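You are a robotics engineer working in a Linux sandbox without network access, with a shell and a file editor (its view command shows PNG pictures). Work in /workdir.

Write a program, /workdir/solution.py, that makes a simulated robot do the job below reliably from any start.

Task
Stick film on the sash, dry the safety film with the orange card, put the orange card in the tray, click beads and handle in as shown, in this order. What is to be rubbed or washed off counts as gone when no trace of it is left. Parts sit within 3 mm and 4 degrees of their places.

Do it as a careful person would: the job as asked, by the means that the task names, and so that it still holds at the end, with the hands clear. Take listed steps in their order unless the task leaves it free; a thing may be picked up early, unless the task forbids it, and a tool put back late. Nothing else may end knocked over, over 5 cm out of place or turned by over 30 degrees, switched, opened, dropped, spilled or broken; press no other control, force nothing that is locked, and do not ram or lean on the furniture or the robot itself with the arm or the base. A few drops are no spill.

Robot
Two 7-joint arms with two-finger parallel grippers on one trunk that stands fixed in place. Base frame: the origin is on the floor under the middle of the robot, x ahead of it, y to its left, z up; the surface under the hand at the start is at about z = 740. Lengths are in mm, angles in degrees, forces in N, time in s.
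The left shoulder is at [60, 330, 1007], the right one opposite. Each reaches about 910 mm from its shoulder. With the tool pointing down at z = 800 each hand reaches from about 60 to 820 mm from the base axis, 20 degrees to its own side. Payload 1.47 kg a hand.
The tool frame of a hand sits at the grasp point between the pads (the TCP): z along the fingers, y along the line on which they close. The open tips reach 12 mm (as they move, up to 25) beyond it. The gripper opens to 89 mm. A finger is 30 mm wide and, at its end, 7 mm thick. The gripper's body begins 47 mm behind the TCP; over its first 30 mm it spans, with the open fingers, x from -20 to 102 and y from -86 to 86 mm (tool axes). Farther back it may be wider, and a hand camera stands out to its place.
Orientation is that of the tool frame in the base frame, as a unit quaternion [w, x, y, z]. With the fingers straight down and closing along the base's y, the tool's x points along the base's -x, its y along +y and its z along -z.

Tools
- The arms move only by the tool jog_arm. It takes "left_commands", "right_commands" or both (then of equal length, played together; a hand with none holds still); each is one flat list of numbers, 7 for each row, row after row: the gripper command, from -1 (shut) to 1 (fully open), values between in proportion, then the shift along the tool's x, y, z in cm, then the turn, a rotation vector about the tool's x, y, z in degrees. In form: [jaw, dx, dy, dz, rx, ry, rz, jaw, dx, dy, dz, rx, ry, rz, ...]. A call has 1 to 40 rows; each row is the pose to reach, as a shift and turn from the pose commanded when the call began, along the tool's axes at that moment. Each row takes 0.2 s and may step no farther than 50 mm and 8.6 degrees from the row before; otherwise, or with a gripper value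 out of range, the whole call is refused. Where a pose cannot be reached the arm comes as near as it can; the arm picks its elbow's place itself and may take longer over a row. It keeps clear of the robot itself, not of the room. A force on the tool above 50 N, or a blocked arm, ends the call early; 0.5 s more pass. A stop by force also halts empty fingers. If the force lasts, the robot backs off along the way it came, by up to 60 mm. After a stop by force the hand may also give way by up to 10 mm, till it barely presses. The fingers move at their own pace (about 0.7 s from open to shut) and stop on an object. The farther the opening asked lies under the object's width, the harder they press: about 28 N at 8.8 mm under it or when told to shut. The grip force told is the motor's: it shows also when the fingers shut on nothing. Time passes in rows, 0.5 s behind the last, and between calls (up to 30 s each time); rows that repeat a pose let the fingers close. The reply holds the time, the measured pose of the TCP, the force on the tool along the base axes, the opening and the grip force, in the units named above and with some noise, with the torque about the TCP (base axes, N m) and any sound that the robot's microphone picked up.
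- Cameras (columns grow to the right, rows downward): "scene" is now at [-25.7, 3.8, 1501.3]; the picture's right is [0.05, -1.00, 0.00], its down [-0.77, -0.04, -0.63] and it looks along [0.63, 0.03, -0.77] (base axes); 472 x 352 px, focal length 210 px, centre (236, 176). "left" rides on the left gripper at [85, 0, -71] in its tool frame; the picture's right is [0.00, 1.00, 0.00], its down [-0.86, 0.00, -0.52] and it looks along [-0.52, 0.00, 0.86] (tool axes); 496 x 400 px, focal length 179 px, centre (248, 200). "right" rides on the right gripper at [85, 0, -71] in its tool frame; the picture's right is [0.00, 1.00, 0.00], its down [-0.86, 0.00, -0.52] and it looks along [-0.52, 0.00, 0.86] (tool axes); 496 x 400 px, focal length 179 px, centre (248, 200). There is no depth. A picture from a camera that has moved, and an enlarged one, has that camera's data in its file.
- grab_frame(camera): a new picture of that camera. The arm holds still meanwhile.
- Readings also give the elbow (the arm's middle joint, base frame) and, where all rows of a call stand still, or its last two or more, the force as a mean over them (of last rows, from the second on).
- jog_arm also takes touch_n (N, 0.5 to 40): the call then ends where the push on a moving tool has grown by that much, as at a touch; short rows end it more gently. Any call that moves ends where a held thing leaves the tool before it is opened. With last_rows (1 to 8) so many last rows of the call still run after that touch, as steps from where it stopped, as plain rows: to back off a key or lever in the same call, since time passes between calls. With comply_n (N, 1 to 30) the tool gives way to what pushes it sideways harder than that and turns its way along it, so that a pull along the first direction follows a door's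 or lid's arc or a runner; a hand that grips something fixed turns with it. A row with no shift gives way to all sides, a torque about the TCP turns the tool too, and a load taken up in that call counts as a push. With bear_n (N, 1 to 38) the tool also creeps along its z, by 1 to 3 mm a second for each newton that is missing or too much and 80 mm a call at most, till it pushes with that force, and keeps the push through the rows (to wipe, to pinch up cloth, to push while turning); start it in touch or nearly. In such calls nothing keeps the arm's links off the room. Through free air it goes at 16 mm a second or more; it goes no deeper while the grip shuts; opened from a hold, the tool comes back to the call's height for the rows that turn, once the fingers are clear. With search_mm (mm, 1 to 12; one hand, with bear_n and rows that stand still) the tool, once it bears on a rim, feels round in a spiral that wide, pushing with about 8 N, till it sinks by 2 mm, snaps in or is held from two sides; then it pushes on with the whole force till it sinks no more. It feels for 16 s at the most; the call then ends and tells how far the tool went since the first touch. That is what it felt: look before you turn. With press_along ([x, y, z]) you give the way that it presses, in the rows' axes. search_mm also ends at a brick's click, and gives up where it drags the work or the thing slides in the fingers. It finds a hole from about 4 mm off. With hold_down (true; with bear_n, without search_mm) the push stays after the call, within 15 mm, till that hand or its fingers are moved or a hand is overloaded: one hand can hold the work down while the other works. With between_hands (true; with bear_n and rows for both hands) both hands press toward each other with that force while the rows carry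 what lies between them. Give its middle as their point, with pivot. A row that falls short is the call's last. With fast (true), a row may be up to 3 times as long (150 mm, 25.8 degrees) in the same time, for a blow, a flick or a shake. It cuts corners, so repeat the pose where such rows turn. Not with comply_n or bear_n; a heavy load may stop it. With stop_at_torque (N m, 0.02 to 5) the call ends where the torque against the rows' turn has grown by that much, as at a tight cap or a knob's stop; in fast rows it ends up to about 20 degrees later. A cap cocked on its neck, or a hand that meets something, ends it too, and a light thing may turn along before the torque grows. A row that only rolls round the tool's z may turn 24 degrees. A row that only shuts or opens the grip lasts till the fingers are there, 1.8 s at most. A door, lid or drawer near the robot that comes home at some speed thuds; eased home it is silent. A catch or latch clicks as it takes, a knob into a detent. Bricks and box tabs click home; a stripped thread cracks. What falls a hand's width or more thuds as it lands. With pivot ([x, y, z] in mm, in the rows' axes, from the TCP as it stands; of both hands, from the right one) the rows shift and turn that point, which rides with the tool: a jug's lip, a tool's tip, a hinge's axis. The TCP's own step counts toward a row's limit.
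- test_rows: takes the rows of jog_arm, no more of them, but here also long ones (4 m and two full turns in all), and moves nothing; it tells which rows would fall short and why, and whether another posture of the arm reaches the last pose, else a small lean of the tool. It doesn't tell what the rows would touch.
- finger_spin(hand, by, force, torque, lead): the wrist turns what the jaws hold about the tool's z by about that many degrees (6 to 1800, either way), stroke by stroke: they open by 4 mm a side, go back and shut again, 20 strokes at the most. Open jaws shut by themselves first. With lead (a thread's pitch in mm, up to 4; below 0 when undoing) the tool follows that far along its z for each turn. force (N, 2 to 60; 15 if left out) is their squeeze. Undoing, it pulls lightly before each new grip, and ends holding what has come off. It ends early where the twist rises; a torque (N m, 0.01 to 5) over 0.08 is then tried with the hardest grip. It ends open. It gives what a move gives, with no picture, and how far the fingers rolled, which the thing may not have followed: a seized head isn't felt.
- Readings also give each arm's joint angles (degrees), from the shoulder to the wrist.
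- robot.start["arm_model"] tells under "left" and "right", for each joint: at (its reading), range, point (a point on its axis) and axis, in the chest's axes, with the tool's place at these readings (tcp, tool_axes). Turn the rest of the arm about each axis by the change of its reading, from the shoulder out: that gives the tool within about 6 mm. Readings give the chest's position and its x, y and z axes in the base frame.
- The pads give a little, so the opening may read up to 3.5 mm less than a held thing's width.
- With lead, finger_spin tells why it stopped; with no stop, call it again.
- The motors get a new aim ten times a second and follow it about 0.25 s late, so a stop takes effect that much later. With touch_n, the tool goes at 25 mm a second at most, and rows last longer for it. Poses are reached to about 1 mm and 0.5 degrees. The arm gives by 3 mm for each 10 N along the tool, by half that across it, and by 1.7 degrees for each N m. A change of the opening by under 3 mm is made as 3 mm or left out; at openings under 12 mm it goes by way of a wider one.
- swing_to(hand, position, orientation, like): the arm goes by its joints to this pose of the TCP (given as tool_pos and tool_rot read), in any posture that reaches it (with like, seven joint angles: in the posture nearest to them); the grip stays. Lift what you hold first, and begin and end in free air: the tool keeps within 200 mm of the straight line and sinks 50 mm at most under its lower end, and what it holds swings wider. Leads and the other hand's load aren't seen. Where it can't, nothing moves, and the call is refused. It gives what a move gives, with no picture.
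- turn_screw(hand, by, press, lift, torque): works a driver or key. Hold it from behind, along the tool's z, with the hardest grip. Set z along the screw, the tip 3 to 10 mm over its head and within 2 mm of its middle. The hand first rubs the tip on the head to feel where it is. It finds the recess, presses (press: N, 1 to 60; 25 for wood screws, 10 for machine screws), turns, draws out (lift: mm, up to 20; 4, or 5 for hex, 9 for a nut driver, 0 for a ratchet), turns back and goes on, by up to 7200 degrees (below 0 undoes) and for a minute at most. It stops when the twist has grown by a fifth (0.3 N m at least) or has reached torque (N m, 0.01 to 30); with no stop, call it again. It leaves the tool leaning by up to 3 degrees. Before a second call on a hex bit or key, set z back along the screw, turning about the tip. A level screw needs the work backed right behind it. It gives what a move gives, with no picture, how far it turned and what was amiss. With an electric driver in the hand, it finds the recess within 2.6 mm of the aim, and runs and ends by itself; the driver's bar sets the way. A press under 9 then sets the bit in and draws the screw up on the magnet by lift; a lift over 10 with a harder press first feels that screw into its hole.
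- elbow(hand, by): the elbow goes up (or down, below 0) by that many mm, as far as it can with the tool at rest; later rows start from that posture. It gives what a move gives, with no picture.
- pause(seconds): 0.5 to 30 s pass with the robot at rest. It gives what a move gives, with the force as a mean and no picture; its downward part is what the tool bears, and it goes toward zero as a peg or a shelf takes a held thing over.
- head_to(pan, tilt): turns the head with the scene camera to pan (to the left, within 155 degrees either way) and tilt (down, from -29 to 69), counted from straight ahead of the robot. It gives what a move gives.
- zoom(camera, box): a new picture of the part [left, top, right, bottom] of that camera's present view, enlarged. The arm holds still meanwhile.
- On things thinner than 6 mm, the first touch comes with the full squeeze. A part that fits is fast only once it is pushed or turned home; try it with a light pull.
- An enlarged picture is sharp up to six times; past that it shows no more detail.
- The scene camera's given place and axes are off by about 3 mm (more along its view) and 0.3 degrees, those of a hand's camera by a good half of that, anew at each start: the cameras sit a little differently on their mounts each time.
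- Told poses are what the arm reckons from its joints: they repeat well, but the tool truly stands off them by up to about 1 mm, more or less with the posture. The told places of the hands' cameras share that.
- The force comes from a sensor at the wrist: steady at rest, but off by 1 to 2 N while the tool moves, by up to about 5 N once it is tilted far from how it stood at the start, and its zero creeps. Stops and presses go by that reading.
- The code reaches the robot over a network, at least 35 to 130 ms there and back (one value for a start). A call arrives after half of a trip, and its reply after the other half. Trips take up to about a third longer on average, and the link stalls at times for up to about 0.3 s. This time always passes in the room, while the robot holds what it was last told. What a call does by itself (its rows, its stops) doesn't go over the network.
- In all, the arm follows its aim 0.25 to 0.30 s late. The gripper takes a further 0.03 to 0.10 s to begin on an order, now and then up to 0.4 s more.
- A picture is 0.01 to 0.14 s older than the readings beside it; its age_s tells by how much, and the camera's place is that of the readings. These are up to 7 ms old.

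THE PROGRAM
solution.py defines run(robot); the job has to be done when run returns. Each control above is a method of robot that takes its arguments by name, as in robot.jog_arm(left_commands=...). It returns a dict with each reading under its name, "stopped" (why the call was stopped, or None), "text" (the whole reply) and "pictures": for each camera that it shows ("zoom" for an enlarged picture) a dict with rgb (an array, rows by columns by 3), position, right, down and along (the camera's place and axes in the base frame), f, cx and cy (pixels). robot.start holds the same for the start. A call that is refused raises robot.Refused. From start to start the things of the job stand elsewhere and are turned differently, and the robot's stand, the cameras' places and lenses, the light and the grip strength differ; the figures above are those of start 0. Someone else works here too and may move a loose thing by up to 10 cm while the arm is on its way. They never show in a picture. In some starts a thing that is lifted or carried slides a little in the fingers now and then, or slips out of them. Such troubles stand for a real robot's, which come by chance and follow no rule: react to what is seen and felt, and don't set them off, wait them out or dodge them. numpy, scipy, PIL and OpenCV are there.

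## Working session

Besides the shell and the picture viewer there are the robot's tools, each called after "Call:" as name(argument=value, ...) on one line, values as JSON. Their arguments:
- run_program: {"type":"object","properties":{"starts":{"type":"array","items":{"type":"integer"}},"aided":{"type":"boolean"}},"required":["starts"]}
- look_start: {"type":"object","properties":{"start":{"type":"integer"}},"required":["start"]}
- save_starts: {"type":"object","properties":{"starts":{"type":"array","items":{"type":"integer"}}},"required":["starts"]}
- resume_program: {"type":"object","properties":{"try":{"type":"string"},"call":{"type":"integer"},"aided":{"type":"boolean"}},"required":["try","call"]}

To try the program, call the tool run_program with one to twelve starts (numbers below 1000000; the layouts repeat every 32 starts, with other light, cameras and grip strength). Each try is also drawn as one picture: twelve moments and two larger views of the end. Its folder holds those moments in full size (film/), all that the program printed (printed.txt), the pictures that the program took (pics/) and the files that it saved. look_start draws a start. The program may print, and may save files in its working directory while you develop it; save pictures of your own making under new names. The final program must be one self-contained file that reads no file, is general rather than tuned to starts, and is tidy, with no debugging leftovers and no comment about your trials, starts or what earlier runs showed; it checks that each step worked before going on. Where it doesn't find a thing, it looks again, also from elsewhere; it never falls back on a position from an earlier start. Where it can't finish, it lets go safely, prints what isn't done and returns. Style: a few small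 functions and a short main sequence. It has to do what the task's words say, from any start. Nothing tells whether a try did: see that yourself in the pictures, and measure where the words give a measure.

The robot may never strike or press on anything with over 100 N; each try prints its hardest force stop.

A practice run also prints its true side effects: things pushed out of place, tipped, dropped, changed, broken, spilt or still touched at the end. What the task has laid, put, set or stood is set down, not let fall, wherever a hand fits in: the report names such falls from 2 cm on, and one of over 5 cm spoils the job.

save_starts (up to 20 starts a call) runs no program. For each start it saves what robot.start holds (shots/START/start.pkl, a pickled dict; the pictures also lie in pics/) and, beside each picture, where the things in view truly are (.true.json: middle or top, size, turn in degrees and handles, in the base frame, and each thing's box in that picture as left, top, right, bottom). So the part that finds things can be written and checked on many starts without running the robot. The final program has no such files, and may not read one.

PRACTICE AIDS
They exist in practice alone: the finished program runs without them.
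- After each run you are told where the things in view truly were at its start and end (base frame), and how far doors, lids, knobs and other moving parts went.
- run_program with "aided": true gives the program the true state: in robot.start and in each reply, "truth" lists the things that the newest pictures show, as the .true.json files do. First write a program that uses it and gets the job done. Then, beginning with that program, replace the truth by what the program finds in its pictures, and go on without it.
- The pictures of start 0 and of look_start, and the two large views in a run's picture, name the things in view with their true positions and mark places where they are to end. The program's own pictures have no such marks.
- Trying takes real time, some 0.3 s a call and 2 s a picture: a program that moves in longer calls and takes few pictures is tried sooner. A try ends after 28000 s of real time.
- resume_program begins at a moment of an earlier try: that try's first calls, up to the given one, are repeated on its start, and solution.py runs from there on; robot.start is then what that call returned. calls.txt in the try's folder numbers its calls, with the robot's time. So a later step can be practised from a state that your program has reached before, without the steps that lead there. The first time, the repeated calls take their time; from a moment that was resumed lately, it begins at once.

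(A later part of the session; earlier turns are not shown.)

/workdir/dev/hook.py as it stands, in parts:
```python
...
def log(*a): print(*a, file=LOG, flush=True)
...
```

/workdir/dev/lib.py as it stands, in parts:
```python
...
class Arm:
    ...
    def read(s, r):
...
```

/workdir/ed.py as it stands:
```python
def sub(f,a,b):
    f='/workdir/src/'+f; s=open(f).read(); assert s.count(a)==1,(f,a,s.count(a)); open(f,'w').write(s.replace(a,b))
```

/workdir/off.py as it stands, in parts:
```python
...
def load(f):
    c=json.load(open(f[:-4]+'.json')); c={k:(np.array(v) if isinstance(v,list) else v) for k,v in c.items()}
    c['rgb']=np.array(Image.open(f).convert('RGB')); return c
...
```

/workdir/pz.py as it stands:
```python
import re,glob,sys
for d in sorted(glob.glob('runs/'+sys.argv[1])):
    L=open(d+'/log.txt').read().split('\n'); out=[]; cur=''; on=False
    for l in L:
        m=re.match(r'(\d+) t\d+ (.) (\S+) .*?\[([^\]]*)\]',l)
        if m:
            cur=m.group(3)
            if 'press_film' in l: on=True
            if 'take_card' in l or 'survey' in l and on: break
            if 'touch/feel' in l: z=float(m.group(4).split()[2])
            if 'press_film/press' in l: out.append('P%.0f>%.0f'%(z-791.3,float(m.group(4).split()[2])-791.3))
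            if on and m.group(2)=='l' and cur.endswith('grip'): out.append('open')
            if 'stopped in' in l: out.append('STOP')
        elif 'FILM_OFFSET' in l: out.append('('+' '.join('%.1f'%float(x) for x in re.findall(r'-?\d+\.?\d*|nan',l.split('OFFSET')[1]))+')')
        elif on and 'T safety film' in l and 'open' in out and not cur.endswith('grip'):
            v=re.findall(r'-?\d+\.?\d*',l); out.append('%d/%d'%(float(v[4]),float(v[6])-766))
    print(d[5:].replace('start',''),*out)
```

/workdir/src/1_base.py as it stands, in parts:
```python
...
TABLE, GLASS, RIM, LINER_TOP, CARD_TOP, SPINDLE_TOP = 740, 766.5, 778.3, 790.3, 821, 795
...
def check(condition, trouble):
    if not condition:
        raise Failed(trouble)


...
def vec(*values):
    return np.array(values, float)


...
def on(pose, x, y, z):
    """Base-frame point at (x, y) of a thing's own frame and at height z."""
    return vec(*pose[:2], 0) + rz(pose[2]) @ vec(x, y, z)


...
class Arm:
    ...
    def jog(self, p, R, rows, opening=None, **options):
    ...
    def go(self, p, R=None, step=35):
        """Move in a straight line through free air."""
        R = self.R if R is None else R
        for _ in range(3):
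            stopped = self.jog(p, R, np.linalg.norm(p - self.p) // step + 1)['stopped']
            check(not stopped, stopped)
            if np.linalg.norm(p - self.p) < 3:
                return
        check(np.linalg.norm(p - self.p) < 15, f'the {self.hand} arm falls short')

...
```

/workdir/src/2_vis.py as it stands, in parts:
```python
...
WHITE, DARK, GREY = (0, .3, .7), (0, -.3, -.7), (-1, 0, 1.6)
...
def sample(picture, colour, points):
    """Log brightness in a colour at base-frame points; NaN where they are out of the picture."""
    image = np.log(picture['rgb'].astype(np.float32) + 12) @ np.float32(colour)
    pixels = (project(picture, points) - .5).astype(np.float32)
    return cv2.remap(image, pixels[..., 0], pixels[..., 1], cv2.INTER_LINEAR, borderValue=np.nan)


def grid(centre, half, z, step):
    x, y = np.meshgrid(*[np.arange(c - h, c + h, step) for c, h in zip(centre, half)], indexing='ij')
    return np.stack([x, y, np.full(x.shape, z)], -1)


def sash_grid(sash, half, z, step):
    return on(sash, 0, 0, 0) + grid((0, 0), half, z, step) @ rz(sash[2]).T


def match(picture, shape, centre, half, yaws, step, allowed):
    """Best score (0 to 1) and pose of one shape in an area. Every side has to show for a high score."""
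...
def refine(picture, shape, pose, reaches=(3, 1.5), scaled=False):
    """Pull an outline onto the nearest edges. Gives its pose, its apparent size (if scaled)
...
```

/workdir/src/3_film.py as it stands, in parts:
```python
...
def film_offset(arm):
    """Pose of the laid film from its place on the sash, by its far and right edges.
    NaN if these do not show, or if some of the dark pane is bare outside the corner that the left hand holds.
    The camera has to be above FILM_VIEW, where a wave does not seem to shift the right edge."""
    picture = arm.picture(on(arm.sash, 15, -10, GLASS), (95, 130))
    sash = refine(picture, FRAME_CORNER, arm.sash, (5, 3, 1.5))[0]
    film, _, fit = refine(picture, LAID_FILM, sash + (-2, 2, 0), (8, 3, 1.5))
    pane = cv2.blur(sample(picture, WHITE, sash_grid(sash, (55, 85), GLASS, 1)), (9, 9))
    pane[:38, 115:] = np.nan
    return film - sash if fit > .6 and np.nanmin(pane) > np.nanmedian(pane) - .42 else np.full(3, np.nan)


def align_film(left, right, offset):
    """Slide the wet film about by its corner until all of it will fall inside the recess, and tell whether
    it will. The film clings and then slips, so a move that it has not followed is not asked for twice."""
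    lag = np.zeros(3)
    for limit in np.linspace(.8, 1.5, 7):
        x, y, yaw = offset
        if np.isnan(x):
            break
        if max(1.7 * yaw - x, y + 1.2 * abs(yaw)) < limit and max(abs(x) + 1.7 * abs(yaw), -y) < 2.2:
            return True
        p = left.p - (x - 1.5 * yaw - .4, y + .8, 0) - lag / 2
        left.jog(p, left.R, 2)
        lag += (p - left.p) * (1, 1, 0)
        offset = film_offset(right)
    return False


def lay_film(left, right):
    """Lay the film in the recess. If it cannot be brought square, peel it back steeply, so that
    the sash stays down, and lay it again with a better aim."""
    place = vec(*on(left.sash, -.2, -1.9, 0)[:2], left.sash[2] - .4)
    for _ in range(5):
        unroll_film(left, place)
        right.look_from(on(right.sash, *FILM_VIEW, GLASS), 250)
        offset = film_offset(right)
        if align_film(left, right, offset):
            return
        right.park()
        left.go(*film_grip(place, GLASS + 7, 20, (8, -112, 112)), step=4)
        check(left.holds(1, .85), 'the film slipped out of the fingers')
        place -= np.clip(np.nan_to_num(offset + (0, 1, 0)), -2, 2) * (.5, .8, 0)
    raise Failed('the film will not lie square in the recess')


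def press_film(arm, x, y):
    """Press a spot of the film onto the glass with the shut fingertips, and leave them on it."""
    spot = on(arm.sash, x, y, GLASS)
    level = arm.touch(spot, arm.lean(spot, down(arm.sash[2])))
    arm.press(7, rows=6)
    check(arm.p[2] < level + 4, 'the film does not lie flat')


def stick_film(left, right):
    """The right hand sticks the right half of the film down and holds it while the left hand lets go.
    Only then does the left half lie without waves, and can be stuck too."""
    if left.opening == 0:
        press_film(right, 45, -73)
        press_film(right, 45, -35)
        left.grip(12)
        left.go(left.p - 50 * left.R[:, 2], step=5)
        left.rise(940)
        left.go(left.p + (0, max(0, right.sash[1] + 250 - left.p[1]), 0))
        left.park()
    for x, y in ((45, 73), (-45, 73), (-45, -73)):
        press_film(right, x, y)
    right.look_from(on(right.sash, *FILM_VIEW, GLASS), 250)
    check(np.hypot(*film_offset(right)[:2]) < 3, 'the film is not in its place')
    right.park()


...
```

```bash
cd /workdir && cat src/4_beads.py
```

```text
# ---------------------------------------------------------------- picking parts off the table

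def grasp_pose(arm, part, level, flip):
    """Tool pose that grips a part at its origin, with the fingertips down to a level."""
    R = arm.lean(on(part, 0, 0, level), down(part[2] + flip))
    raised = 15 * abs(R[2, 0]) + 17 * abs(R[2, 1])
    return on(part, 0, 0, level + raised) + R[:, 2] * (raised - 4) / R[2, 2] * (1, 1, 0) - TIP * R[:, 2], R


def easiest_grasp(arm, part, level, flips=(0, 180)):
    return min((grasp_pose(arm, part, level, flip) for flip in flips), key=lambda pose: awkwardness(arm, *pose))


def flip_of(part, R):
    """Yaw of a hand that is lined up with a part, counted from the part: 0 or 180."""
    return 180 * (rz(part[2])[:, 0] @ R[:, 0] < 0)


def awkwardness(arm, p, R):
    """Cost of a tool pose: the arm's posture, and whether the camera comes near the leaflet or the wall."""
    x, y, _ = (p + R @ CAMERA - on(arm.sash, 0, 0, 0)) @ rz(arm.sash[2])
    return arm.posture(p, R)[0] + 300 * ((x > 190 and y > -320) or y < -600)


def hover(arm, lies, part, lie):
    """Bring the open hand over a part, looking again until the part is seen right below it.
    Gives its pose, its lie and the tool pose that grips it, or None if it is not there."""
    arm.grip(60)
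    for _ in range(4):
        p, R = easiest_grasp(arm, part, lie.level, lie.flips)
        arm.swing(p - 130 * R[:, 2], R)
        arm.go(p - 65 * R[:, 2], R)
        half = np.abs(np.vstack(lie.sides)[:, :2] @ rz(part[2])[:2, :2].T).max(0) + 25
        picture = arm.picture(on(part, 0, 0, lie.z), half)
        seen, lie = search(picture, lies, part, (20, 20), part[2] + np.arange(-8, 9), step=1)
        if seen is None:
            break
        before, part = part, refine(picture, lie, seen)[0]
        if np.abs(part - before).max() < 6 and flip_of(part, R) in lie.flips:
            return part, lie, *grasp_pose(arm, part, lie.level, flip_of(part, R))
    return None


def drag(arm, part, lie, R, shift, room=False):
    """Slide a part over the table under the shut fingertips. If there is room behind the part
    and it is to go crosswise, hook the fingertips behind it instead."""
    spot, across = on(part, np.vstack(lie.sides)[:, 0].mean(), 0, lie.z), rz(part[2])[:, 1]
    if room and abs(shift @ across) > .7 * np.linalg.norm(shift):
        back = -26 * np.sign(shift @ across) * across
        spot, shift = vec(*(spot + back)[:2], TABLE), shift - back / 2
        R = arm.lean(spot, down(part[2] + flip_of(part, R)))
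    else:
        spot += np.clip(50 * R[2, 1], -5, 5) * R[:, 1]
    arm.touch(spot, R)
    arm.press(3, shift, rows=8 + np.linalg.norm(shift) // 10)


def nearer(arm, part):
    """Shift that brings a far part toward the shoulder, round the corner of the jig."""
    x, y, _ = (on(part, 0, 0, 0) - on(arm.sash, 0, 0, 0)) @ rz(arm.sash[2])
    if x > 130 and y > -260:
        return rz(arm.sash[2]) @ vec(0, -280 - y, 0)
    way, distance = arm.inward(on(part, 0, 0, 0))
    return (distance - REACH + 10) * way


def descend(arm, p, R):
    """Lower the open fingers to a pose. If one of them lands on something before that, stop just
    above it and give the level direction away from that finger; else give a zero vector."""
    unloaded = arm.reading('torque')
    if not arm.feel(p, R) or arm.p[2] < p[2] + 2.5:
        return np.zeros(3)
    arm.press(10, rows=4)
    force, torque = arm.reading('contact_force'), 1000 * (arm.reading('torque') - unloaded)
    arm.press(1, rows=4)
    arm.go(arm.p + 3 * UP)
    across = R[:, 1] * (1, 1, 0)
    return -np.sign((torque - np.cross(TIP * R[:, 2], force)) @ np.cross(across, UP)) * across


def pick(arm, name, lies, yaws):
    """Find a part, drag it clear if need be, and lift it. Gives the pose and the way it lay in."""
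    empty = []
    for _ in range(6):
        part, lie = survey(arm, name, lies, yaws, empty)
        found = hover(arm, lies, part, lie)
        if found is None:
            empty.append(part)
            continue
        part, lie, p, R = found
        if abs(R[2, 1]) > .12:
            drag(arm, part, lie, R, nearer(arm, part), room=True)
            continue
        arm.grip(lie.width + 9)
        arm.go(p - 45 * R[:, 2], R)
        away = descend(arm, p, R)
        if away.any():
            drag(arm, part, lie, R, 22 * away)
            continue
        arm.take(name, lie.width)
        arm.picked_at = arm.p, arm.R
        arm.rise()
        return part, lie
    raise Failed(f'there is no way to grip the {name}')


def set_down(arm, p, R):
    """Lower what the hand holds toward a tool pose until it rests level there, and let go."""
    arm.swing(p - (p[2] - 920) / R[2, 2] * R[:, 2], R)
    arm.feel(p + 10 * R[:, 2], R)
    arm.press(14, rows=16)
    arm.grip(arm.gap + 12)
    arm.rise()


def clear_sash(arm):
    """Note how the sash looks before a part is fetched. At a later try, take what has fallen on it
    since back to the table, going by feel as its height is not known."""
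    if arm.bare_sash is None or arm.picked_at is None:
        arm.bare_sash = sash_view(arm)
        return
    for along, opening in ((0, 32), (0, 24), (25, 32), (-25, 24), (0, 32)):
        part = fallen_part(arm)
        if part is None:
            return
        spot = on(part, along, 0, GLASS + 1)
        p, R = easiest_grasp(arm, vec(*spot[:2], part[2]), spot[2])
        arm.grip(opening)
        arm.swing(p + 120 * UP, R)
        arm.go(p + 55 * UP, R)
        away = descend(arm, p, R)
        arm.grip(0)
        if arm.holds(16, 8) and not arm.is_fast():
            set_down(arm, *arm.picked_at)
        else:
            arm.grip(32)
            arm.go(p + 55 * UP)
            arm.touch(spot + 8 * UP, R)
            arm.press(3, 20 * away)
    check(fallen_part(arm) is None, 'a part lies loose on the sash')


def brightness(arm, point):
    """Mean log brightness round a point."""
    return np.nanmean(sample(arm.picture(point, (40, 40)), WHITE, grid(point[:2], (13, 13), point[2], 1)))


def turn_upright(left, right, part, lie, reach, hold):
    """The left hand takes the picked part by the end that lies `reach` from its origin and rolls its
    underside down; the right hand takes it back in the tool pose `hold`, given from that origin."""
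    def roll(angle):
        for step in np.linspace(0, angle, abs(angle) // 90 + 1):
            left.go(p, R @ rz(step))

    def withdraw():
        left.grip(44)
        left.go(p - 70 * R[:, 2])
        left.park()

    middle, axes = vec(max(470, right.sash[0] - 120), right.sash[1] - 270, 930), rz(-90)
    spin = axes @ rz(-part[2])
    given = middle + spin @ (right.picked_at[0] - on(part, 0, 0, (TABLE + lie.z + 1) / 2)), spin @ right.picked_at[1]
    right.swing(*given)
    right.go(*given)
    p, R = middle - (reach - 25 + TIP) * axes[:, 0], axes @ ry(90)
    left.grip(50)
    left.swing(p - 90 * R[:, 2] + 30 * UP, R)
    left.go(p - 40 * R[:, 2], R)
    if not left.feel(p, R):
        left.grip(0)
    if not left.loaded:
        withdraw()
        raise Failed('the left hand missed the part')
    left.picked_at = vec(*p[:2], TABLE + 30), axes @ ry(125)
    right.grip(50)
    right.go(right.p + 35 * UP)
    top = middle + axes @ hold[0], axes @ hold[1]
    right.go(top[0] + 35 * UP, top[1])
    tops = []
    for angle in lie.rolls:
        roll(angle)
        tops.append(brightness(right, middle + 9 * UP))
    if tops[0] > tops[-1]:
        roll(lie.rolls[0])
    check(left.loaded, 'the part slipped out of the left hand')
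    right.go(*top, step=15)
    right.go(*top)
    right.grip(0)
    check(right.loaded, 'the right hand missed the part')
    withdraw()


def push_home(arm, **options):
    """Push the held part in. If it clicks or stands a light pull, let go of it and tell so."""
    for force in (26, 34):
        if not arm.clicked:
            arm.press(force, **options)
    if not arm.clicked:
        arm.press(2)
        if not arm.is_fast():
            return False
    arm.grip(arm.gap + 8)
    arm.rise()
    arm.bare_sash = None
    return True


# ---------------------------------------------------------------- beads

def bead_grip(bead, lean, depth):
    """Tool pose that holds a bead standing on the glass, with the fingertips `depth` below its top."""
    R = rz(bead[2]) @ lean
    return on(bead, 0, 0, GLASS + BEAD_HEIGHT - depth + 15 * abs(R[2, 0])) - TIP * R[:, 2], R


def lean_along(arm, slot):
    """The least lean of the hand along a bead that brings its slot within reach."""
    centre, along = on(slot, 0, 0, GLASS), rz(slot[2])[:, 0]
    near = np.sign(arm.inward(centre)[0] @ along)
    angle = next((angle for angle in range(20) if arm.inward(
        centre + near * along * (WRIST + 40) * np.sin(np.radians(angle)))[1] < REACH + 5), 20)
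    return ry(near * angle) @ down(0)


def regrip(arm, p, R):
    """Let the bead stand on the glass by itself, and take it again."""
    arm.grip(BEAD_WIDTH + 4)
    arm.go(p, R)
    arm.take('bead', BEAD_WIDTH)


def seat_bead(arm, slot, inner, lean):
    """Stand the bead slantwise in the recess, where it has room, and turn it so that the walls
    centre it. Take it higher up, to clear the frame, slide it against its side wall and push it home."""
    slantwise = arm.sash + (0, 0, slot[2] - arm.sash[2] + 25)
    p, R = bead_grip(slantwise, lean, DEEP)
    arm.swing(p + 100 * UP, R)
    arm.go(p + 30 * UP, R)
    check(arm.feel(p - 8 * UP, R) and arm.holds(BEAD_WIDTH), 'the bead did not meet the glass')
    regrip(arm, p, R)
    beside = vec(*on(slot, 0, 14 * inner, 0)[:2], slot[2])
    arm.go(*bead_grip(beside, lean, DEEP - 2.5), step=4)
    arm.clicked = False
    for depth, beyond in ((4.5, 2.5), (3, 5)):
        regrip(arm, *bead_grip(beside, lean, depth))
        arm.feel(*bead_grip(vec(*on(slot, 0, -beyond * inner, 0)[:2], slot[2]), lean, depth - 1), force=3 * beyond)
        arm.feel(arm.p - 8 * UP)
        if push_home(arm):
            return
        arm.go(*bead_grip(beside, lean, depth - 1), step=4)
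    regrip(arm, *bead_grip(beside, lean, DEEP))
    raise Failed('the bead did not click in')


def fit_bead(left, right, length, x, y, yaw, inner):
    """Fit a bead at (x, y, yaw) on the sash; `inner` is the side of it that faces the glass."""
    slot = vec(*on(right.sash, x, y, 0)[:2], right.sash[2] + yaw)
    clear_sash(right)
    part, lie = pick(right, 'bead', BEADS[length], range(0, 180, 2))
    part[2] += flip_of(part, right.R)
    lean = lean_along(right, slot)
    hold = bead_grip((0, 0, 0), lean, DEEP)[0] - (GLASS + BEAD_HEIGHT / 2) * UP, lean
    turn_upright(left, right, part, lie, length / 2, hold)
    seat_bead(right, slot, inner, lean)


# ---------------------------------------------------------------- handle

def fit_handle(left, right):
    """Grip the handle by its hub and push it onto the spindle, with the lever to the left."""
    clear_sash(right)
    for _ in range(4):
        handle, lie = pick(right, 'handle', HANDLE, range(0, 360, 4))
        p, R = right.picked_at
        if lie is not HANDLE[0]:
            turn_upright(left, right, handle, lie, 95, ((TIP - 6) * UP, down(0)))
            R = down(-90)
        elif R[2, 2] < -np.cos(np.radians(5)):
            break
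        set_down(right, on(right.sash, -30, -330, p[2]), R)
    spin = rz(right.sash[2] - 90 - handle[2])
    p, R = on(right.sash, *SPINDLE, SPINDLE_TOP) + spin @ (p - on(handle, 0, 0, TABLE)), spin @ R
    right.swing(p + 90 * UP, R)
    right.go(p + 8 * UP, R)
    right.go(p + 8 * UP, R)
    right.clicked = False
    check(right.feel(p - 16 * UP, R) and right.holds(HUB), 'the handle did not meet the spindle')
    check(push_home(right, **({'search_mm': 5} if right.p[2] > p[2] - 4 else {})), 'the handle did not click in')
```

```bash
cd /workdir && python3 - <<'E'
import glob,json,re,numpy as np,cv2,warnings
from PIL import Image
exec(open('src/1_base.py').read()); exec(open('src/2_vis.py').read())
out=[]
for d in sorted(glob.glob('runs/06[5-8]*')+glob.glob('runs/079*')+glob.glob('runs/08[0123]*')):
    try: T=open(d+'/log.txt').read()
    except: continue
    L=T.split('\n')
    Z=[l for l in L if re.match(r'\d+ t\d+ . \S*picture ',l)]
    fs=sorted(glob.glob(d+'/pics/*zoom.png'))
    ms=re.findall(r'refine \[ *(\S+) +(\S+) +(\S+?) *\].*\n.*refine.*\n.*FILM_OFFSET(.*)',T)
    idx=[i for i,l in enumerate(Z) if 'film_offset' in l]
    if len(fs)!=len(Z): continue
    last=None
    for i,m in zip(idx,ms):
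        c={k:np.array(v) for k,v in json.load(open(fs[i][:-4]+'.json')).items()}; c['rgb']=np.array(Image.open(fs[i]).convert('RGB'))
        sash=vec(*map(float,m[:3]))
        pane=cv2.blur(sample(c,WHITE,sash_grid(sash,(55,85),GLASS,1)),(9,9)); pane[:38,115:]=np.nan
        rim=np.nanmedian(sample(c,WHITE,sash_grid(vec(*on(sash,20,-117,0)[:2],sash[2]),(50,10),RIM,2)))
        out.append((np.nanmin(pane)-rim,np.nanmedian(pane)-rim,np.nanmin(pane)-np.nanmedian(pane),'nan' in m[3],d[5:]))
A=np.array([o[:3] for o in out if not o[3]]); print(len(A)); print(np.percentile(A,[0,1,5,50,95,100],axis=0).round(2))
for o in sorted(out)[:22]: print(np.round(o[:3],2),o[3:])
E
```

```text
155
[[-1.19 -0.96 -0.25]
 [-0.7  -0.48 -0.25]
 [-0.68 -0.47 -0.23]
 [-0.65 -0.44 -0.21]
 [-0.51 -0.42 -0.05]
 [-0.49 -0.4  -0.04]]
[-1.19 -0.96 -0.23] (False, '080_start163')
[-1.14 -0.49 -0.66] (True, '080_start163')
[-1.12 -0.45 -0.67] (True, '080_start163')
[-1.09 -0.41 -0.69] (True, '068_start164')
[-1.08 -0.41 -0.66] (True, '067_start133')
[-0.7  -0.45 -0.25] (False, '068_start170')
[-0.7  -0.47 -0.23] (False, '080_start163')
[-0.69 -0.47 -0.22] (False, '068_start171')
[-0.69 -0.45 -0.24] (False, '068_start170')
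[-0.68 -0.45 -0.23] (False, '068_start170')
[-0.68 -0.43 -0.25] (False, '068_start166')
[-0.68 -0.45 -0.23] (False, '068_start170')
[-0.68 -0.45 -0.23] (False, '068_start170')
[-0.68 -0.45 -0.23] (False, '083_start170')
[-0.68 -0.47 -0.21] (False, '068_start170')
[-0.68 -0.43 -0.25] (False, '068_start166')
[-0.68 -0.43 -0.25] (False, '068_start166')
[-0.68 -0.45 -0.23] (False, '068_start170')
[-0.68 -0.47 -0.21] (False, '083_start163')
[-0.68 -0.47 -0.21] (False, '081_start163')
[-0.68 -0.45 -0.23] (False, '083_start170')
[-0.67 -0.47 -0.21] (False, '083_start163')
```

```bash
cd /workdir && python3 - <<'E'
from ed import sub
sub('3_film.py', """    pane[:38, 115:] = np.nan
    return film - sash if fit > .6 and np.nanmin(pane) > np.nanmedian(pane) - .42 else np.full(3, np.nan)
""", """    pane[:38, 115:] = np.nan
    frame = np.nanmedian(sample(picture, WHITE, grid(on(sash, 20, -117, 0), (50, 8), RIM, 2)))
    return film - sash if fit > .6 and np.nanmin(pane) > frame - .88 else np.full(3, np.nan)
""")
sub('3_film.py', "max(abs(x) + 1.7 * abs(yaw), -y) < 2.2:", "max(abs(x - .15) + 1.7 * abs(yaw), -y) < 2.3:")
sub('3_film.py', "    for _ in range(5):\n        unroll_film", "    for _ in range(8):\n        unroll_film")
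sub('3_film.py', '''    """Press a spot of the film onto the glass with the shut fingertips, and leave them on it."""''',
 '''    """Press a spot of the film onto the glass, and leave the fingertips on it. Tells whether it lies flat there."""''')
sub('3_film.py', "    check(arm.p[2] < level + 4, 'the film does not lie flat')\n", "    return arm.p[2] < level + 4\n")
sub('3_film.py', '''    """The right hand sticks the right half of the film down and holds it while the left hand lets go.
    Only then does the left half lie without waves, and can be stuck too."""''',
'''    """The right hand sticks the right half of the film down, from the middle outward so that no wave is shut in,
    and holds it while the left hand lets go. Only then does the left half lie flat, and can be stuck too."""''')
sub('3_film.py', """        press_film(right, 45, -73)
        press_film(right, 45, -35)
""", """        for y in (12, -30, -73):
            press_film(right, 47, y)
""")
sub('3_film.py', """    for x, y in ((45, 73), (-45, 73), (-45, -73)):
        press_film(right, x, y)
""", """    for x, y in ((47, 35), (47, 73), (-45, 73), (-45, -73)):
        check(press_film(right, x, y), 'the film does not lie flat')
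""")
sub('1_base.py', """        R = self.R if R is None else R
        for _ in range(3):
            stopped = self.jog(p, R, np.linalg.norm(p - self.p) // step + 1)['stopped']
            check(not stopped, stopped)
""", """        R, empty = self.R if R is None else R, self.gap < .15
        for _ in range(3):
            stopped = self.jog(p, R, np.linalg.norm(p - self.p) // step + 1)['stopped']
            check(not stopped or (empty and 'left the tool' in stopped), stopped)
""")
E
./build.sh dev; cat rs.sh
```

```text
#!/bin/bash
# rescue summary: run first last width
./cl.sh $1 $2 $3 500 | grep -E "descend/feel|clear_sash/(grip|is_fast|press)|FALLEN|DESCEND|DROPPED|drop/grip|set_down/(grip)|stopped|FAILED|take/grip" | sed -E 's/ rel \[[^]]*\]//g; s/ ?\| T (\([^|]*|tray[^|]*|[a-z]* bead \([-0-9]*, [-0-9]*, 777\)[^|]*)//g; s/ r (clear_sash\/|fallen_part\/|sash_view\/)/ /; s/\{[^}]*\} //' | grep -v "gap 3[12][.0-9]* *$" | cut -c1-${4:-170}
```

Call:
run_program(starts=[172,173,174,175,192,193,194,195,196,197,198,199], aided=true)

```text
start 172: the program ran to its end; ended at 670 s after 448 calls; force stops 0; side effects: none; picture: runs/084_start172/film.png
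truly, at the start (base frame, mm): safety film middle [644.0, 260.0, 790.0], turned -90.0 degrees; orange card middle [463.0, 185.0, 785.0], turned -90.0 degrees; tray top [481.0, 383.0, 744.0], turned -68.0 degrees; long bead middle [562.0, -332.0, 745.0], turned -170.0 degrees; short bead middle [532.0, -257.0, 745.0], turned 103.0 degrees; long bead middle [793.0, -402.0, 745.0], turned -11.0 degrees; short bead middle [444.0, -158.0, 745.0], turned 180.0 degrees; sash handle middle [624.0, -424.0, 749.0], turned -171.0 degrees; small sash middle [590.0, -50.0, 773.0], turned -90.0 degrees; drip tray middle [481.0, 383.0, 751.0], turned -68.0 degrees
truly, at the end (base frame, mm): safety film middle [590.0, -50.0, 767.0], turned -91.0 degrees; orange card middle [489.0, 361.0, 747.0], turned -158.0 degrees; tray top [481.0, 383.0, 744.0], turned -68.0 degrees; long bead middle [654.0, -50.0, 777.0], turned 90.0 degrees; short bead middle [590.0, -144.0, 777.0], turned 90.0 degrees; long bead middle [526.0, -50.0, 777.0], turned -90.0 degrees; short bead middle [590.0, 44.0, 777.0], turned 90.0 degrees; sash handle middle [501.0, -48.0, 794.0], turned -90.0 degrees; drip tray middle [481.0, 383.0, 751.0], turned -68.0 degrees
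Done.

start 173: the program ran to its end; ended at 746 s after 495 calls; force stops 0; side effects: none; picture: runs/084_start173/film.png
truly, at the start (base frame, mm): safety film middle [694.0, 160.0, 790.0], turned -90.0 degrees; orange card middle [513.0, 85.0, 785.0], turned -90.0 degrees; tray top [557.0, 252.0, 744.0], turned -72.0 degrees; long bead middle [723.0, -473.0, 750.0], turned -93.0 degrees; short bead middle [579.0, -467.0, 745.0], turned 177.0 degrees; long bead middle [821.0, -228.0, 745.0], turned 75.0 degrees; short bead middle [491.0, -496.0, 745.0], turned 106.0 degrees; sash handle middle [647.0, -413.0, 749.0], turned -119.0 degrees; drip tray middle [557.0, 252.0, 751.0], turned -72.0 degrees; small sash middle [640.0, -150.0, 773.0], turned -90.0 degrees
truly, at the end (base frame, mm): safety film middle [641.0, -150.0, 767.0], turned -89.0 degrees; orange card middle [565.0, 229.0, 747.0], turned -162.0 degrees; tray top [557.0, 251.0, 744.0], turned -72.0 degrees; long bead middle [705.0, -149.0, 777.0], turned 90.0 degrees; short bead middle [641.0, -55.0, 777.0], turned 90.0 degrees; long bead middle [576.0, -149.0, 777.0], turned -90.0 degrees; short bead middle [641.0, -244.0, 777.0], turned 90.0 degrees; sash handle middle [552.0, -147.0, 794.0], turned -90.0 degrees; drip tray middle [557.0, 251.0, 751.0], turned -72.0 degrees
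At 629 s: stopped (right hand): the held thing left the tool; the commanded pose is now the measured one.
Done.

start 174: the program ran to its end; ended at 729 s after 478 calls; force stops 0; side effects: none; picture: runs/084_start174/film.png
truly, at the start (base frame, mm): safety film middle [644.0, 210.0, 790.0], turned -90.0 degrees; orange card middle [463.0, 135.0, 785.0], turned -90.0 degrees; tray top [512.0, 303.0, 744.0], turned -71.0 degrees; long bead middle [523.0, -483.0, 745.0], turned 153.0 degrees; short bead middle [721.0, -379.0, 745.0], turned 139.0 degrees; long bead middle [810.0, -322.0, 745.0], turned -85.0 degrees; short bead middle [441.0, -155.0, 745.0], turned -4.0 degrees; sash handle middle [512.0, -385.0, 749.0], turned -180.0 degrees; drip tray middle [512.0, 303.0, 751.0], turned -71.0 degrees; small sash middle [590.0, -100.0, 773.0], turned -90.0 degrees
truly, at the end (base frame, mm): safety film middle [590.0, -101.0, 767.0], turned -90.0 degrees; orange card middle [518.0, 281.0, 747.0], turned -161.0 degrees; tray top [512.0, 303.0, 744.0], turned -71.0 degrees; long bead middle [655.0, -100.0, 777.0], turned 90.0 degrees; short bead middle [590.0, -6.0, 777.0], turned 90.0 degrees; long bead middle [526.0, -100.0, 777.0], turned 90.0 degrees; short bead middle [591.0, -194.0, 777.0], turned -90.0 degrees; sash handle middle [501.0, -98.0, 794.0], turned -89.0 degrees; drip tray middle [512.0, 303.0, 751.0], turned -71.0 degrees
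Done.

start 175: the program ran to its end; ended at 678 s after 444 calls; force stops 0; side effects: none; picture: runs/084_start175/film.png
truly, at the start (base frame, mm): safety film middle [694.0, 160.0, 790.0], turned -90.0 degrees; orange card middle [513.0, 85.0, 785.0], turned -90.0 degrees; tray top [552.0, 271.0, 744.0], turned -64.0 degrees; long bead middle [533.0, -589.0, 745.0], turned -143.0 degrees; short bead middle [481.0, -401.0, 745.0], turned 155.0 degrees; long bead middle [641.0, -377.0, 745.0], turned 154.0 degrees; short bead middle [768.0, -577.0, 745.0], turned -152.0 degrees; sash handle middle [654.0, -474.0, 749.0], turned -160.0 degrees; drip tray middle [552.0, 271.0, 751.0], turned -64.0 degrees; small sash middle [640.0, -150.0, 773.0], turned -90.0 degrees
truly, at the end (base frame, mm): safety film middle [640.0, -150.0, 767.0], turned -90.0 degrees; orange card middle [561.0, 249.0, 747.0], turned -154.0 degrees; tray top [552.0, 271.0, 744.0], turned -64.0 degrees; long bead middle [705.0, -150.0, 777.0], turned 90.0 degrees; short bead middle [640.0, -244.0, 777.0], turned 90.0 degrees; long bead middle [576.0, -150.0, 777.0], turned 90.0 degrees; short bead middle [640.0, -56.0, 777.0], turned -90.0 degrees; sash handle middle [551.0, -148.0, 794.0], turned -89.0 degrees; drip tray middle [552.0, 271.0, 751.0], turned -64.0 degrees
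Done.

start 192: the program ran to its end; ended at 645 s after 424 calls; force stops 0; side effects: none; picture: runs/084_start192/film.png
truly, at the start (base frame, mm): safety film middle [644.0, 210.0, 790.0], turned -90.0 degrees; orange card middle [463.0, 135.0, 785.0], turned -90.0 degrees; tray top [512.0, 312.0, 744.0], turned -102.0 degrees; long bead middle [778.0, -457.0, 745.0], turned -91.0 degrees; short bead middle [423.0, -88.0, 745.0], turned -173.0 degrees; long bead middle [735.0, -358.0, 745.0], turned -88.0 degrees; short bead middle [438.0, -338.0, 745.0], turned 168.0 degrees; sash handle middle [617.0, -383.0, 749.0], turned 42.0 degrees; drip tray middle [512.0, 312.0, 751.0], turned -102.0 degrees; small sash middle [590.0, -100.0, 773.0], turned -90.0 degrees
truly, at the end (base frame, mm): safety film middle [590.0, -101.0, 767.0], turned -90.0 degrees; orange card middle [507.0, 289.0, 747.0], turned 168.0 degrees; tray top [512.0, 312.0, 744.0], turned -102.0 degrees; long bead middle [526.0, -100.0, 777.0], turned 90.0 degrees; short bead middle [590.0, -194.0, 777.0], turned 90.0 degrees; long bead middle [654.0, -100.0, 777.0], turned 90.0 degrees; short bead middle [590.0, -6.0, 777.0], turned 90.0 degrees; sash handle middle [502.0, -98.0, 794.0], turned -91.0 degrees; drip tray middle [512.0, 312.0, 751.0], turned -102.0 degrees
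Done.

start 193: the program ran to its end; ended at 582 s after 395 calls; force stops 0; side effects: none; picture: runs/084_start193/film.png
truly, at the start (base frame, mm): safety film middle [644.0, 210.0, 790.0], turned -90.0 degrees; orange card middle [463.0, 135.0, 785.0], turned -90.0 degrees; tray top [458.0, 302.0, 744.0], turned -87.0 degrees; long bead middle [491.0, -311.0, 745.0], turned -4.0 degrees; short bead middle [538.0, -455.0, 745.0], turned -3.0 degrees; long bead middle [738.0, -444.0, 750.0], turned -94.0 degrees; short bead middle [439.0, -118.0, 745.0], turned -1.0 degrees; sash handle middle [788.0, -418.0, 749.0], turned 104.0 degrees; drip tray middle [458.0, 302.0, 751.0], turned -87.0 degrees; small sash middle [590.0, -100.0, 773.0], turned -90.0 degrees
truly, at the end (base frame, mm): safety film middle [590.0, -101.0, 767.0], turned -90.0 degrees; orange card middle [457.0, 279.0, 747.0], turned -177.0 degrees; tray top [458.0, 302.0, 744.0], turned -87.0 degrees; long bead middle [654.0, -100.0, 777.0], turned -90.0 degrees; short bead middle [590.0, -6.0, 777.0], turned -90.0 degrees; long bead middle [526.0, -100.0, 777.0], turned 90.0 degrees; short bead middle [590.0, -195.0, 777.0], turned -90.0 degrees; sash handle middle [500.0, -98.0, 794.0], turned -89.0 degrees; drip tray middle [458.0, 302.0, 751.0], turned -87.0 degrees
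Done.

start 194: the program ran to its end; ended at 632 s after 404 calls; force stops 0; side effects: none; picture: runs/084_start194/film.png
truly, at the start (base frame, mm): safety film middle [644.0, 310.0, 790.0], turned -90.0 degrees; orange card middle [463.0, 235.0, 785.0], turned -90.0 degrees; tray top [512.0, 432.0, 744.0], turned -101.0 degrees; long bead middle [666.0, -368.0, 745.0], turned -114.0 degrees; short bead middle [452.0, -220.0, 745.0], turned 71.0 degrees; long bead middle [767.0, -136.0, 745.0], turned -106.0 degrees; short bead middle [428.0, -57.0, 745.0], turned -170.0 degrees; sash handle middle [483.0, -342.0, 749.0], turned -128.0 degrees; drip tray middle [512.0, 432.0, 751.0], turned -101.0 degrees; small sash middle [590.0, 0.0, 773.0], turned -90.0 degrees
truly, at the end (base frame, mm): safety film middle [589.0, -2.0, 767.0], turned -90.0 degrees; orange card middle [506.0, 409.0, 747.0], turned 170.0 degrees; tray top [512.0, 432.0, 744.0], turned -101.0 degrees; long bead middle [654.0, 0.0, 777.0], turned 90.0 degrees; short bead middle [590.0, -94.0, 777.0], turned 90.0 degrees; long bead middle [526.0, 0.0, 777.0], turned 90.0 degrees; short bead middle [590.0, 94.0, 777.0], turned 90.0 degrees; sash handle middle [501.0, 2.0, 794.0], turned -90.0 degrees; drip tray middle [512.0, 432.0, 751.0], turned -101.0 degrees
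Done.

start 195: the program ran to its end; ended at 606 s after 394 calls; force stops 0; side effects: none; picture: runs/084_start195/film.png
truly, at the start (base frame, mm): safety film middle [594.0, 160.0, 790.0], turned -90.0 degrees; orange card middle [413.0, 85.0, 785.0], turned -90.0 degrees; tray top [434.0, 233.0, 744.0], turned -89.0 degrees; long bead middle [592.0, -569.0, 745.0], turned 17.0 degrees; short bead middle [380.0, -224.0, 745.0], turned 164.0 degrees; long bead middle [678.0, -410.0, 745.0], turned 67.0 degrees; short bead middle [590.0, -411.0, 745.0], turned 9.0 degrees; sash handle middle [497.0, -393.0, 749.0], turned -44.0 degrees; drip tray middle [434.0, 233.0, 751.0], turned -89.0 degrees; small sash middle [540.0, -150.0, 773.0], turned -90.0 degrees
truly, at the end (base frame, mm): safety film middle [539.0, -152.0, 767.0], turned -90.0 degrees; orange card middle [434.0, 209.0, 747.0], turned -179.0 degrees; tray top [434.0, 233.0, 744.0], turned -89.0 degrees; long bead middle [604.0, -150.0, 777.0], turned -90.0 degrees; short bead middle [540.0, -56.0, 777.0], turned 90.0 degrees; long bead middle [475.0, -150.0, 777.0], turned -90.0 degrees; short bead middle [540.0, -244.0, 777.0], turned -90.0 degrees; sash handle middle [452.0, -148.0, 794.0], turned -91.0 degrees; drip tray middle [434.0, 233.0, 751.0], turned -89.0 degrees
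Done.

start 196: the program ran to its end; ended at 818 s after 535 calls; force stops 0; side effects: none; picture: runs/084_start196/film.png
truly, at the start (base frame, mm): safety film middle [644.0, 260.0, 790.0], turned -90.0 degrees; orange card middle [463.0, 185.0, 785.0], turned -90.0 degrees; tray top [508.0, 372.0, 744.0], turned -115.0 degrees; long bead middle [442.0, -283.0, 745.0], turned 100.0 degrees; short bead middle [421.0, -57.0, 745.0], turned 6.0 degrees; long bead middle [756.0, -291.0, 745.0], turned 71.0 degrees; short bead middle [577.0, -354.0, 745.0], turned 85.0 degrees; sash handle middle [598.0, -428.0, 749.0], turned -153.0 degrees; small sash middle [590.0, -50.0, 773.0], turned -90.0 degrees; drip tray middle [508.0, 372.0, 751.0], turned -115.0 degrees
truly, at the end (base frame, mm): safety film middle [590.0, -51.0, 767.0], turned -90.0 degrees; orange card middle [498.0, 350.0, 747.0], turned 155.0 degrees; tray top [508.0, 372.0, 744.0], turned -115.0 degrees; long bead middle [654.0, -50.0, 777.0], turned -90.0 degrees; short bead middle [590.0, -145.0, 777.0], turned -90.0 degrees; long bead middle [526.0, -50.0, 777.0], turned 90.0 degrees; short bead middle [590.0, 44.0, 777.0], turned 90.0 degrees; sash handle middle [501.0, -48.0, 794.0], turned -89.0 degrees; drip tray middle [508.0, 372.0, 751.0], turned -115.0 degrees
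At 257 s: stopped (right hand): the held thing left the tool; the commanded pose is now the measured one.
At 525 s: the bead is not between the fingers.
Done.

start 197: the program ran to its end; ended at 618 s after 421 calls; force stops 0; side effects: none; picture: runs/084_start197/film.png
truly, at the start (base frame, mm): safety film middle [594.0, 260.0, 790.0], turned -90.0 degrees; orange card middle [413.0, 185.0, 785.0], turned -90.0 degrees; tray top [455.0, 372.0, 744.0], turned -56.0 degrees; long bead middle [480.0, -505.0, 745.0], turned -166.0 degrees; short bead middle [395.0, -396.0, 745.0], turned 136.0 degrees; long bead middle [758.0, -383.0, 745.0], turned -26.0 degrees; short bead middle [533.0, -356.0, 745.0], turned 79.0 degrees; sash handle middle [625.0, -327.0, 749.0], turned -94.0 degrees; drip tray middle [455.0, 372.0, 751.0], turned -56.0 degrees; small sash middle [540.0, -50.0, 773.0], turned -90.0 degrees
truly, at the end (base frame, mm): safety film middle [541.0, -50.0, 767.0], turned -89.0 degrees; orange card middle [470.0, 353.0, 747.0], turned -146.0 degrees; tray top [455.0, 372.0, 744.0], turned -56.0 degrees; long bead middle [604.0, -50.0, 777.0], turned 90.0 degrees; short bead middle [540.0, -144.0, 777.0], turned 90.0 degrees; long bead middle [476.0, -50.0, 777.0], turned -90.0 degrees; short bead middle [540.0, 44.0, 777.0], turned 90.0 degrees; sash handle middle [452.0, -48.0, 794.0], turned -90.0 degrees; drip tray middle [455.0, 372.0, 751.0], turned -56.0 degrees
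At 248 s: the bead is not between the fingers.
Done.

start 198: the program ran to its end; ended at 661 s after 423 calls; force stops 0; side effects: none; picture: runs/084_start198/film.png
truly, at the start (base frame, mm): safety film middle [644.0, 310.0, 790.0], turned -90.0 degrees; orange card middle [463.0, 235.0, 785.0], turned -90.0 degrees; tray top [524.0, 433.0, 744.0], turned -84.0 degrees; long bead middle [557.0, -244.0, 745.0], turned 159.0 degrees; short bead middle [626.0, -430.0, 745.0], turned 71.0 degrees; long bead middle [698.0, -353.0, 745.0], turned -170.0 degrees; short bead middle [759.0, -135.0, 745.0], turned 174.0 degrees; sash handle middle [437.0, 2.0, 749.0], turned -76.0 degrees; drip tray middle [524.0, 433.0, 751.0], turned -84.0 degrees; small sash middle [590.0, 0.0, 773.0], turned -90.0 degrees
truly, at the end (base frame, mm): safety film middle [590.0, 0.0, 767.0], turned -90.0 degrees; orange card middle [526.0, 410.0, 747.0], turned -175.0 degrees; tray top [524.0, 433.0, 744.0], turned -85.0 degrees; long bead middle [654.0, 1.0, 777.0], turned 90.0 degrees; short bead middle [590.0, 95.0, 777.0], turned 90.0 degrees; long bead middle [526.0, 1.0, 777.0], turned 90.0 degrees; short bead middle [590.0, -93.0, 777.0], turned 90.0 degrees; sash handle middle [500.0, 3.0, 794.0], turned -88.0 degrees; drip tray middle [524.0, 433.0, 751.0], turned -85.0 degrees
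Done.

start 199: the program ran to its end; ended at 662 s after 423 calls; force stops 0; side effects: none; picture: runs/084_start199/film.png
truly, at the start (base frame, mm): safety film middle [594.0, 210.0, 790.0], turned -90.0 degrees; orange card middle [413.0, 135.0, 785.0], turned -90.0 degrees; tray top [410.0, 277.0, 744.0], turned -96.0 degrees; long bead middle [643.0, -398.0, 745.0], turned 114.0 degrees; short bead middle [472.0, -369.0, 745.0], turned 89.0 degrees; long bead middle [486.0, -530.0, 745.0], turned 65.0 degrees; short bead middle [588.0, -273.0, 745.0], turned -93.0 degrees; sash handle middle [787.0, -368.0, 749.0], turned 175.0 degrees; drip tray middle [410.0, 277.0, 751.0], turned -96.0 degrees; small sash middle [540.0, -100.0, 773.0], turned -90.0 degrees
truly, at the end (base frame, mm): safety film middle [538.0, -100.0, 767.0], turned -90.0 degrees; orange card middle [406.0, 254.0, 747.0], turned 174.0 degrees; tray top [410.0, 277.0, 744.0], turned -96.0 degrees; long bead middle [604.0, -99.0, 777.0], turned 90.0 degrees; short bead middle [540.0, -5.0, 777.0], turned 90.0 degrees; long bead middle [476.0, -100.0, 777.0], turned -90.0 degrees; short bead middle [540.0, -194.0, 777.0], turned -90.0 degrees; sash handle middle [451.0, -97.0, 794.0], turned -90.0 degrees; drip tray middle [410.0, 277.0, 751.0], turned -96.0 degrees
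Done.
```

```bash
cd /workdir && rm -rf tmp/src_ctx9 && cp -r src tmp/src_ctx9 && python3 pz.py '084*' && grep -h WET_AREA runs/084*/log.txt | tr -s ' \n' ' '
```

```text
084_172 (1.7 0.8 1.2) (1.7 0.8 1.1) (1.7 0.8 1.1) (1.7 0.8 1.1) (1.6 0.8 1.1) (1.7 0.8 1.1) (1.7 0.8 1.1) (1.7 0.8 1.1) (0.5 0.1 -0.7) (0.5 0.1 -0.7) P14>7 P0>0 P0>0 open 0/5 0/1 P0>0 P0>0 P0>0 P0>0 (1.0 -0.2 -0.8)
084_173 (1.2 1.1 0.9) (1.4 1.1 0.8) (1.4 1.1 0.7) (1.4 0.9 0.7) (1.5 0.6 0.7) (1.5 0.5 0.7) (1.4 0.4 0.7) (1.4 0.3 0.7) (0.6 -0.7 0.3) P-0>-0 P-0>-0 P-0>-0 open 0/1 P-0>-0 P-0>-0 P-0>-0 P-0>-0 (0.5 -0.5 0.5)
084_174 (0.2 -0.6 -0.2) P0>0 P0>0 P0>0 open 0/1 P0>0 P0>0 P0>0 P0>0 (0.1 -0.6 0.2)
084_175 (-1.0 -0.8 -0.8) (-1.0 -0.7 -0.8) (-1.0 -0.8 -0.8) (-1.0 -0.8 -0.8) (-1.0 -0.8 -0.8) (-1.0 -0.8 -0.8) (-1.0 -0.8 -0.8) (-1.0 -0.8 -0.8) (-0.2 -0.3 -0.7) P2>1 P-0>-0 P-0>-0 open 0/1 P-0>-0 P-0>-1 P-0>-0 P0>-0 (0.1 -0.2 -0.4)
084_192 (0.2 -0.3 -0.7) P3>1 P0>-0 P-0>-0 open 1/4 P1>1 P-0>-0 3/3 P-0>-0 0/1 P-0>-0 (-0.1 -0.4 -0.4)
084_193 (0.0 -0.6 -0.1) P-0>-0 P-0>-0 P-0>-0 open 0/1 P-0>-0 P-0>-0 P-0>-0 P-0>-0 (0.1 -0.4 -0.0)
084_194 (0.3 -1.9 -0.3) P4>-1 P-1>-1 P-1>-1 open 0/2 P-1>-1 P-0>-1 0/2 P-1>-1 P-1>-1 (0.2 -0.6 -0.2)
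084_195 (0.7 -1.1 -0.4) P0>0 P1>1 P0>0 open 0/2 P0>0 P1>0 0/1 P0>0 P0>0 (0.2 -1.3 0.2)
084_196 (0.2 -0.5 -0.1) P-1>-1 P-1>-1 P-1>-1 open 0/1 P-1>-1 P-1>-1 P-1>-1 P-1>-1 (0.4 -0.3 0.1)
084_197 (1.3 -1.6 0.1) P4>0 P0>0 P0>0 open 0/2 P1>0 0/1 P0>0 P0>0 P0>0 (1.5 -0.5 0.5)
084_198 (1.0 -0.4 0.0) P-0>-0 P-0>-0 P-0>-0 open 0/1 P-0>-0 P0>0 P0>0 P-0>-0 (0.9 -0.5 0.1)
084_199 (-0.8 -2.2 -0.7) P0>0 P0>0 P0>0 open 0/2 0/1 P0>-0 P0>0 P0>0 P0>0 (-1.3 -0.5 -0.1)
 WET_AREA 0.0 WET_AREA 0.0 WET_AREA 0.0 WET_AREA 0.0 WET_AREA 0.0 WET_AREA 0.0 WET_AREA 0.0 WET_AREA 0.0 WET_AREA 0.0 WET_AREA 0.0 WET_AREA 0.0 WET_AREA 0.0 
```

View /workdir/runs/084_start194/film.png

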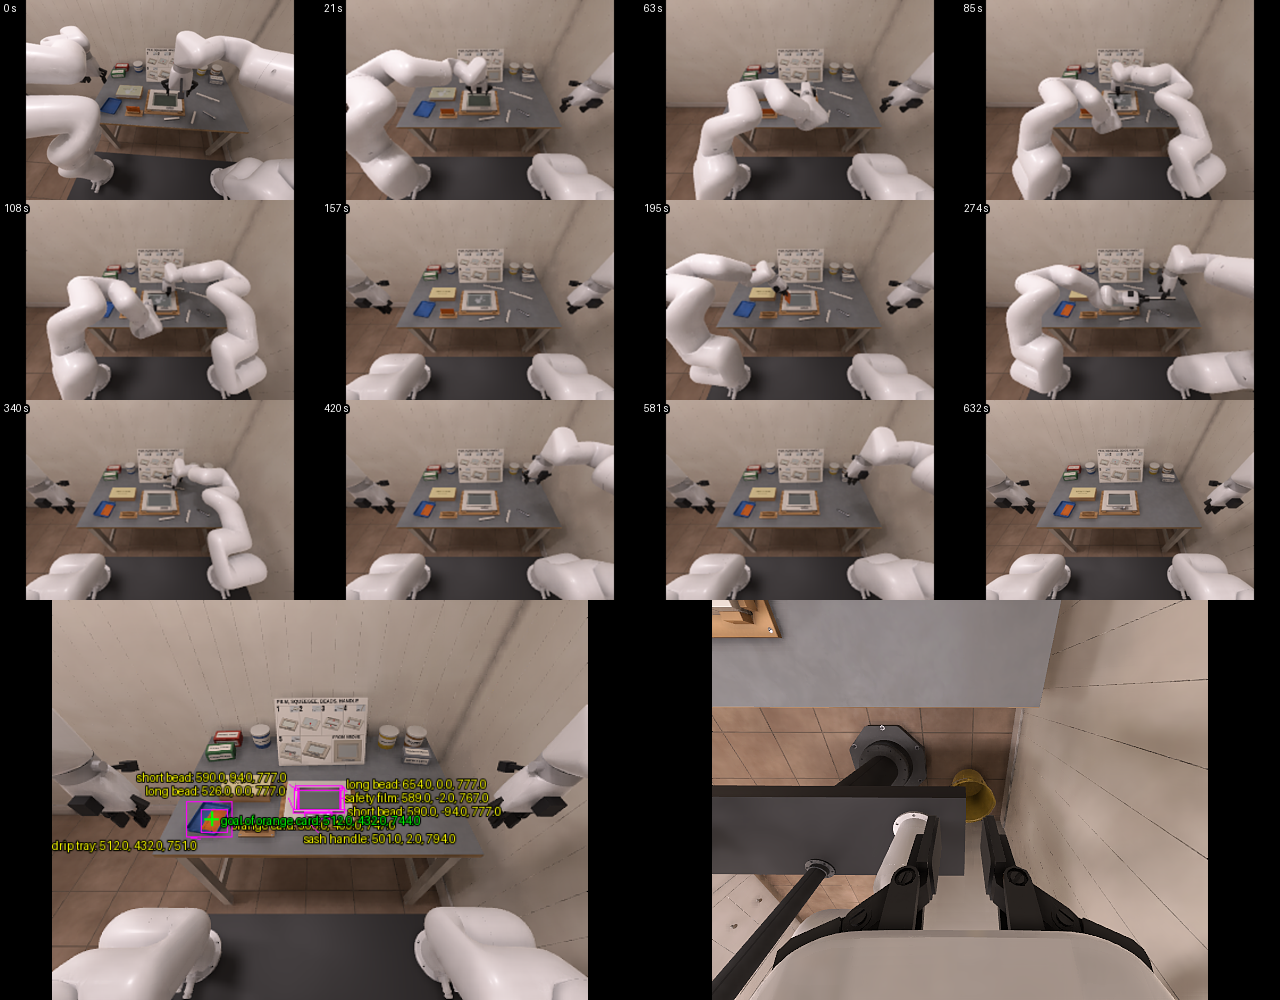

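```bash
cd /workdir && ls tmp | head -80; ls pics | head; ls runs | head -8; ls runs/001*/pics runs/002*/pics | head -40
```

```text
G.pkl
a.png
a.py
b.png
c.py
cv.py
e_film.py
e_fold.py
e_lift.py
e_mid.py
ev.py
fe.py
gt.py
k.py
lay.py
m.png
m1.png
prof.py
src_ctx3
src_ctx4
src_ctx5
src_ctx6
src_ctx9
t_cal.py
t_hov.py
t_laid.py
t_vis.py
wet.py
002_start0
003_start0
004_start0
005_start0
006_start0
007_start0
008_start0
009_start0
runs/002_start0/pics:
000_left.json
000_left.png
000_right.json
000_right.png
000_scene.json
000_scene.png
001_zoom.json
001_zoom.png
002_zoom.json
002_zoom.png
003_zoom.json
003_zoom.png
004_zoom.json
004_zoom.png
005_zoom.json
005_zoom.png
006_zoom.json
006_zoom.png
007_zoom.json
007_zoom.pngls: cannot access 'runs/001*/pics': No such file or directory
```

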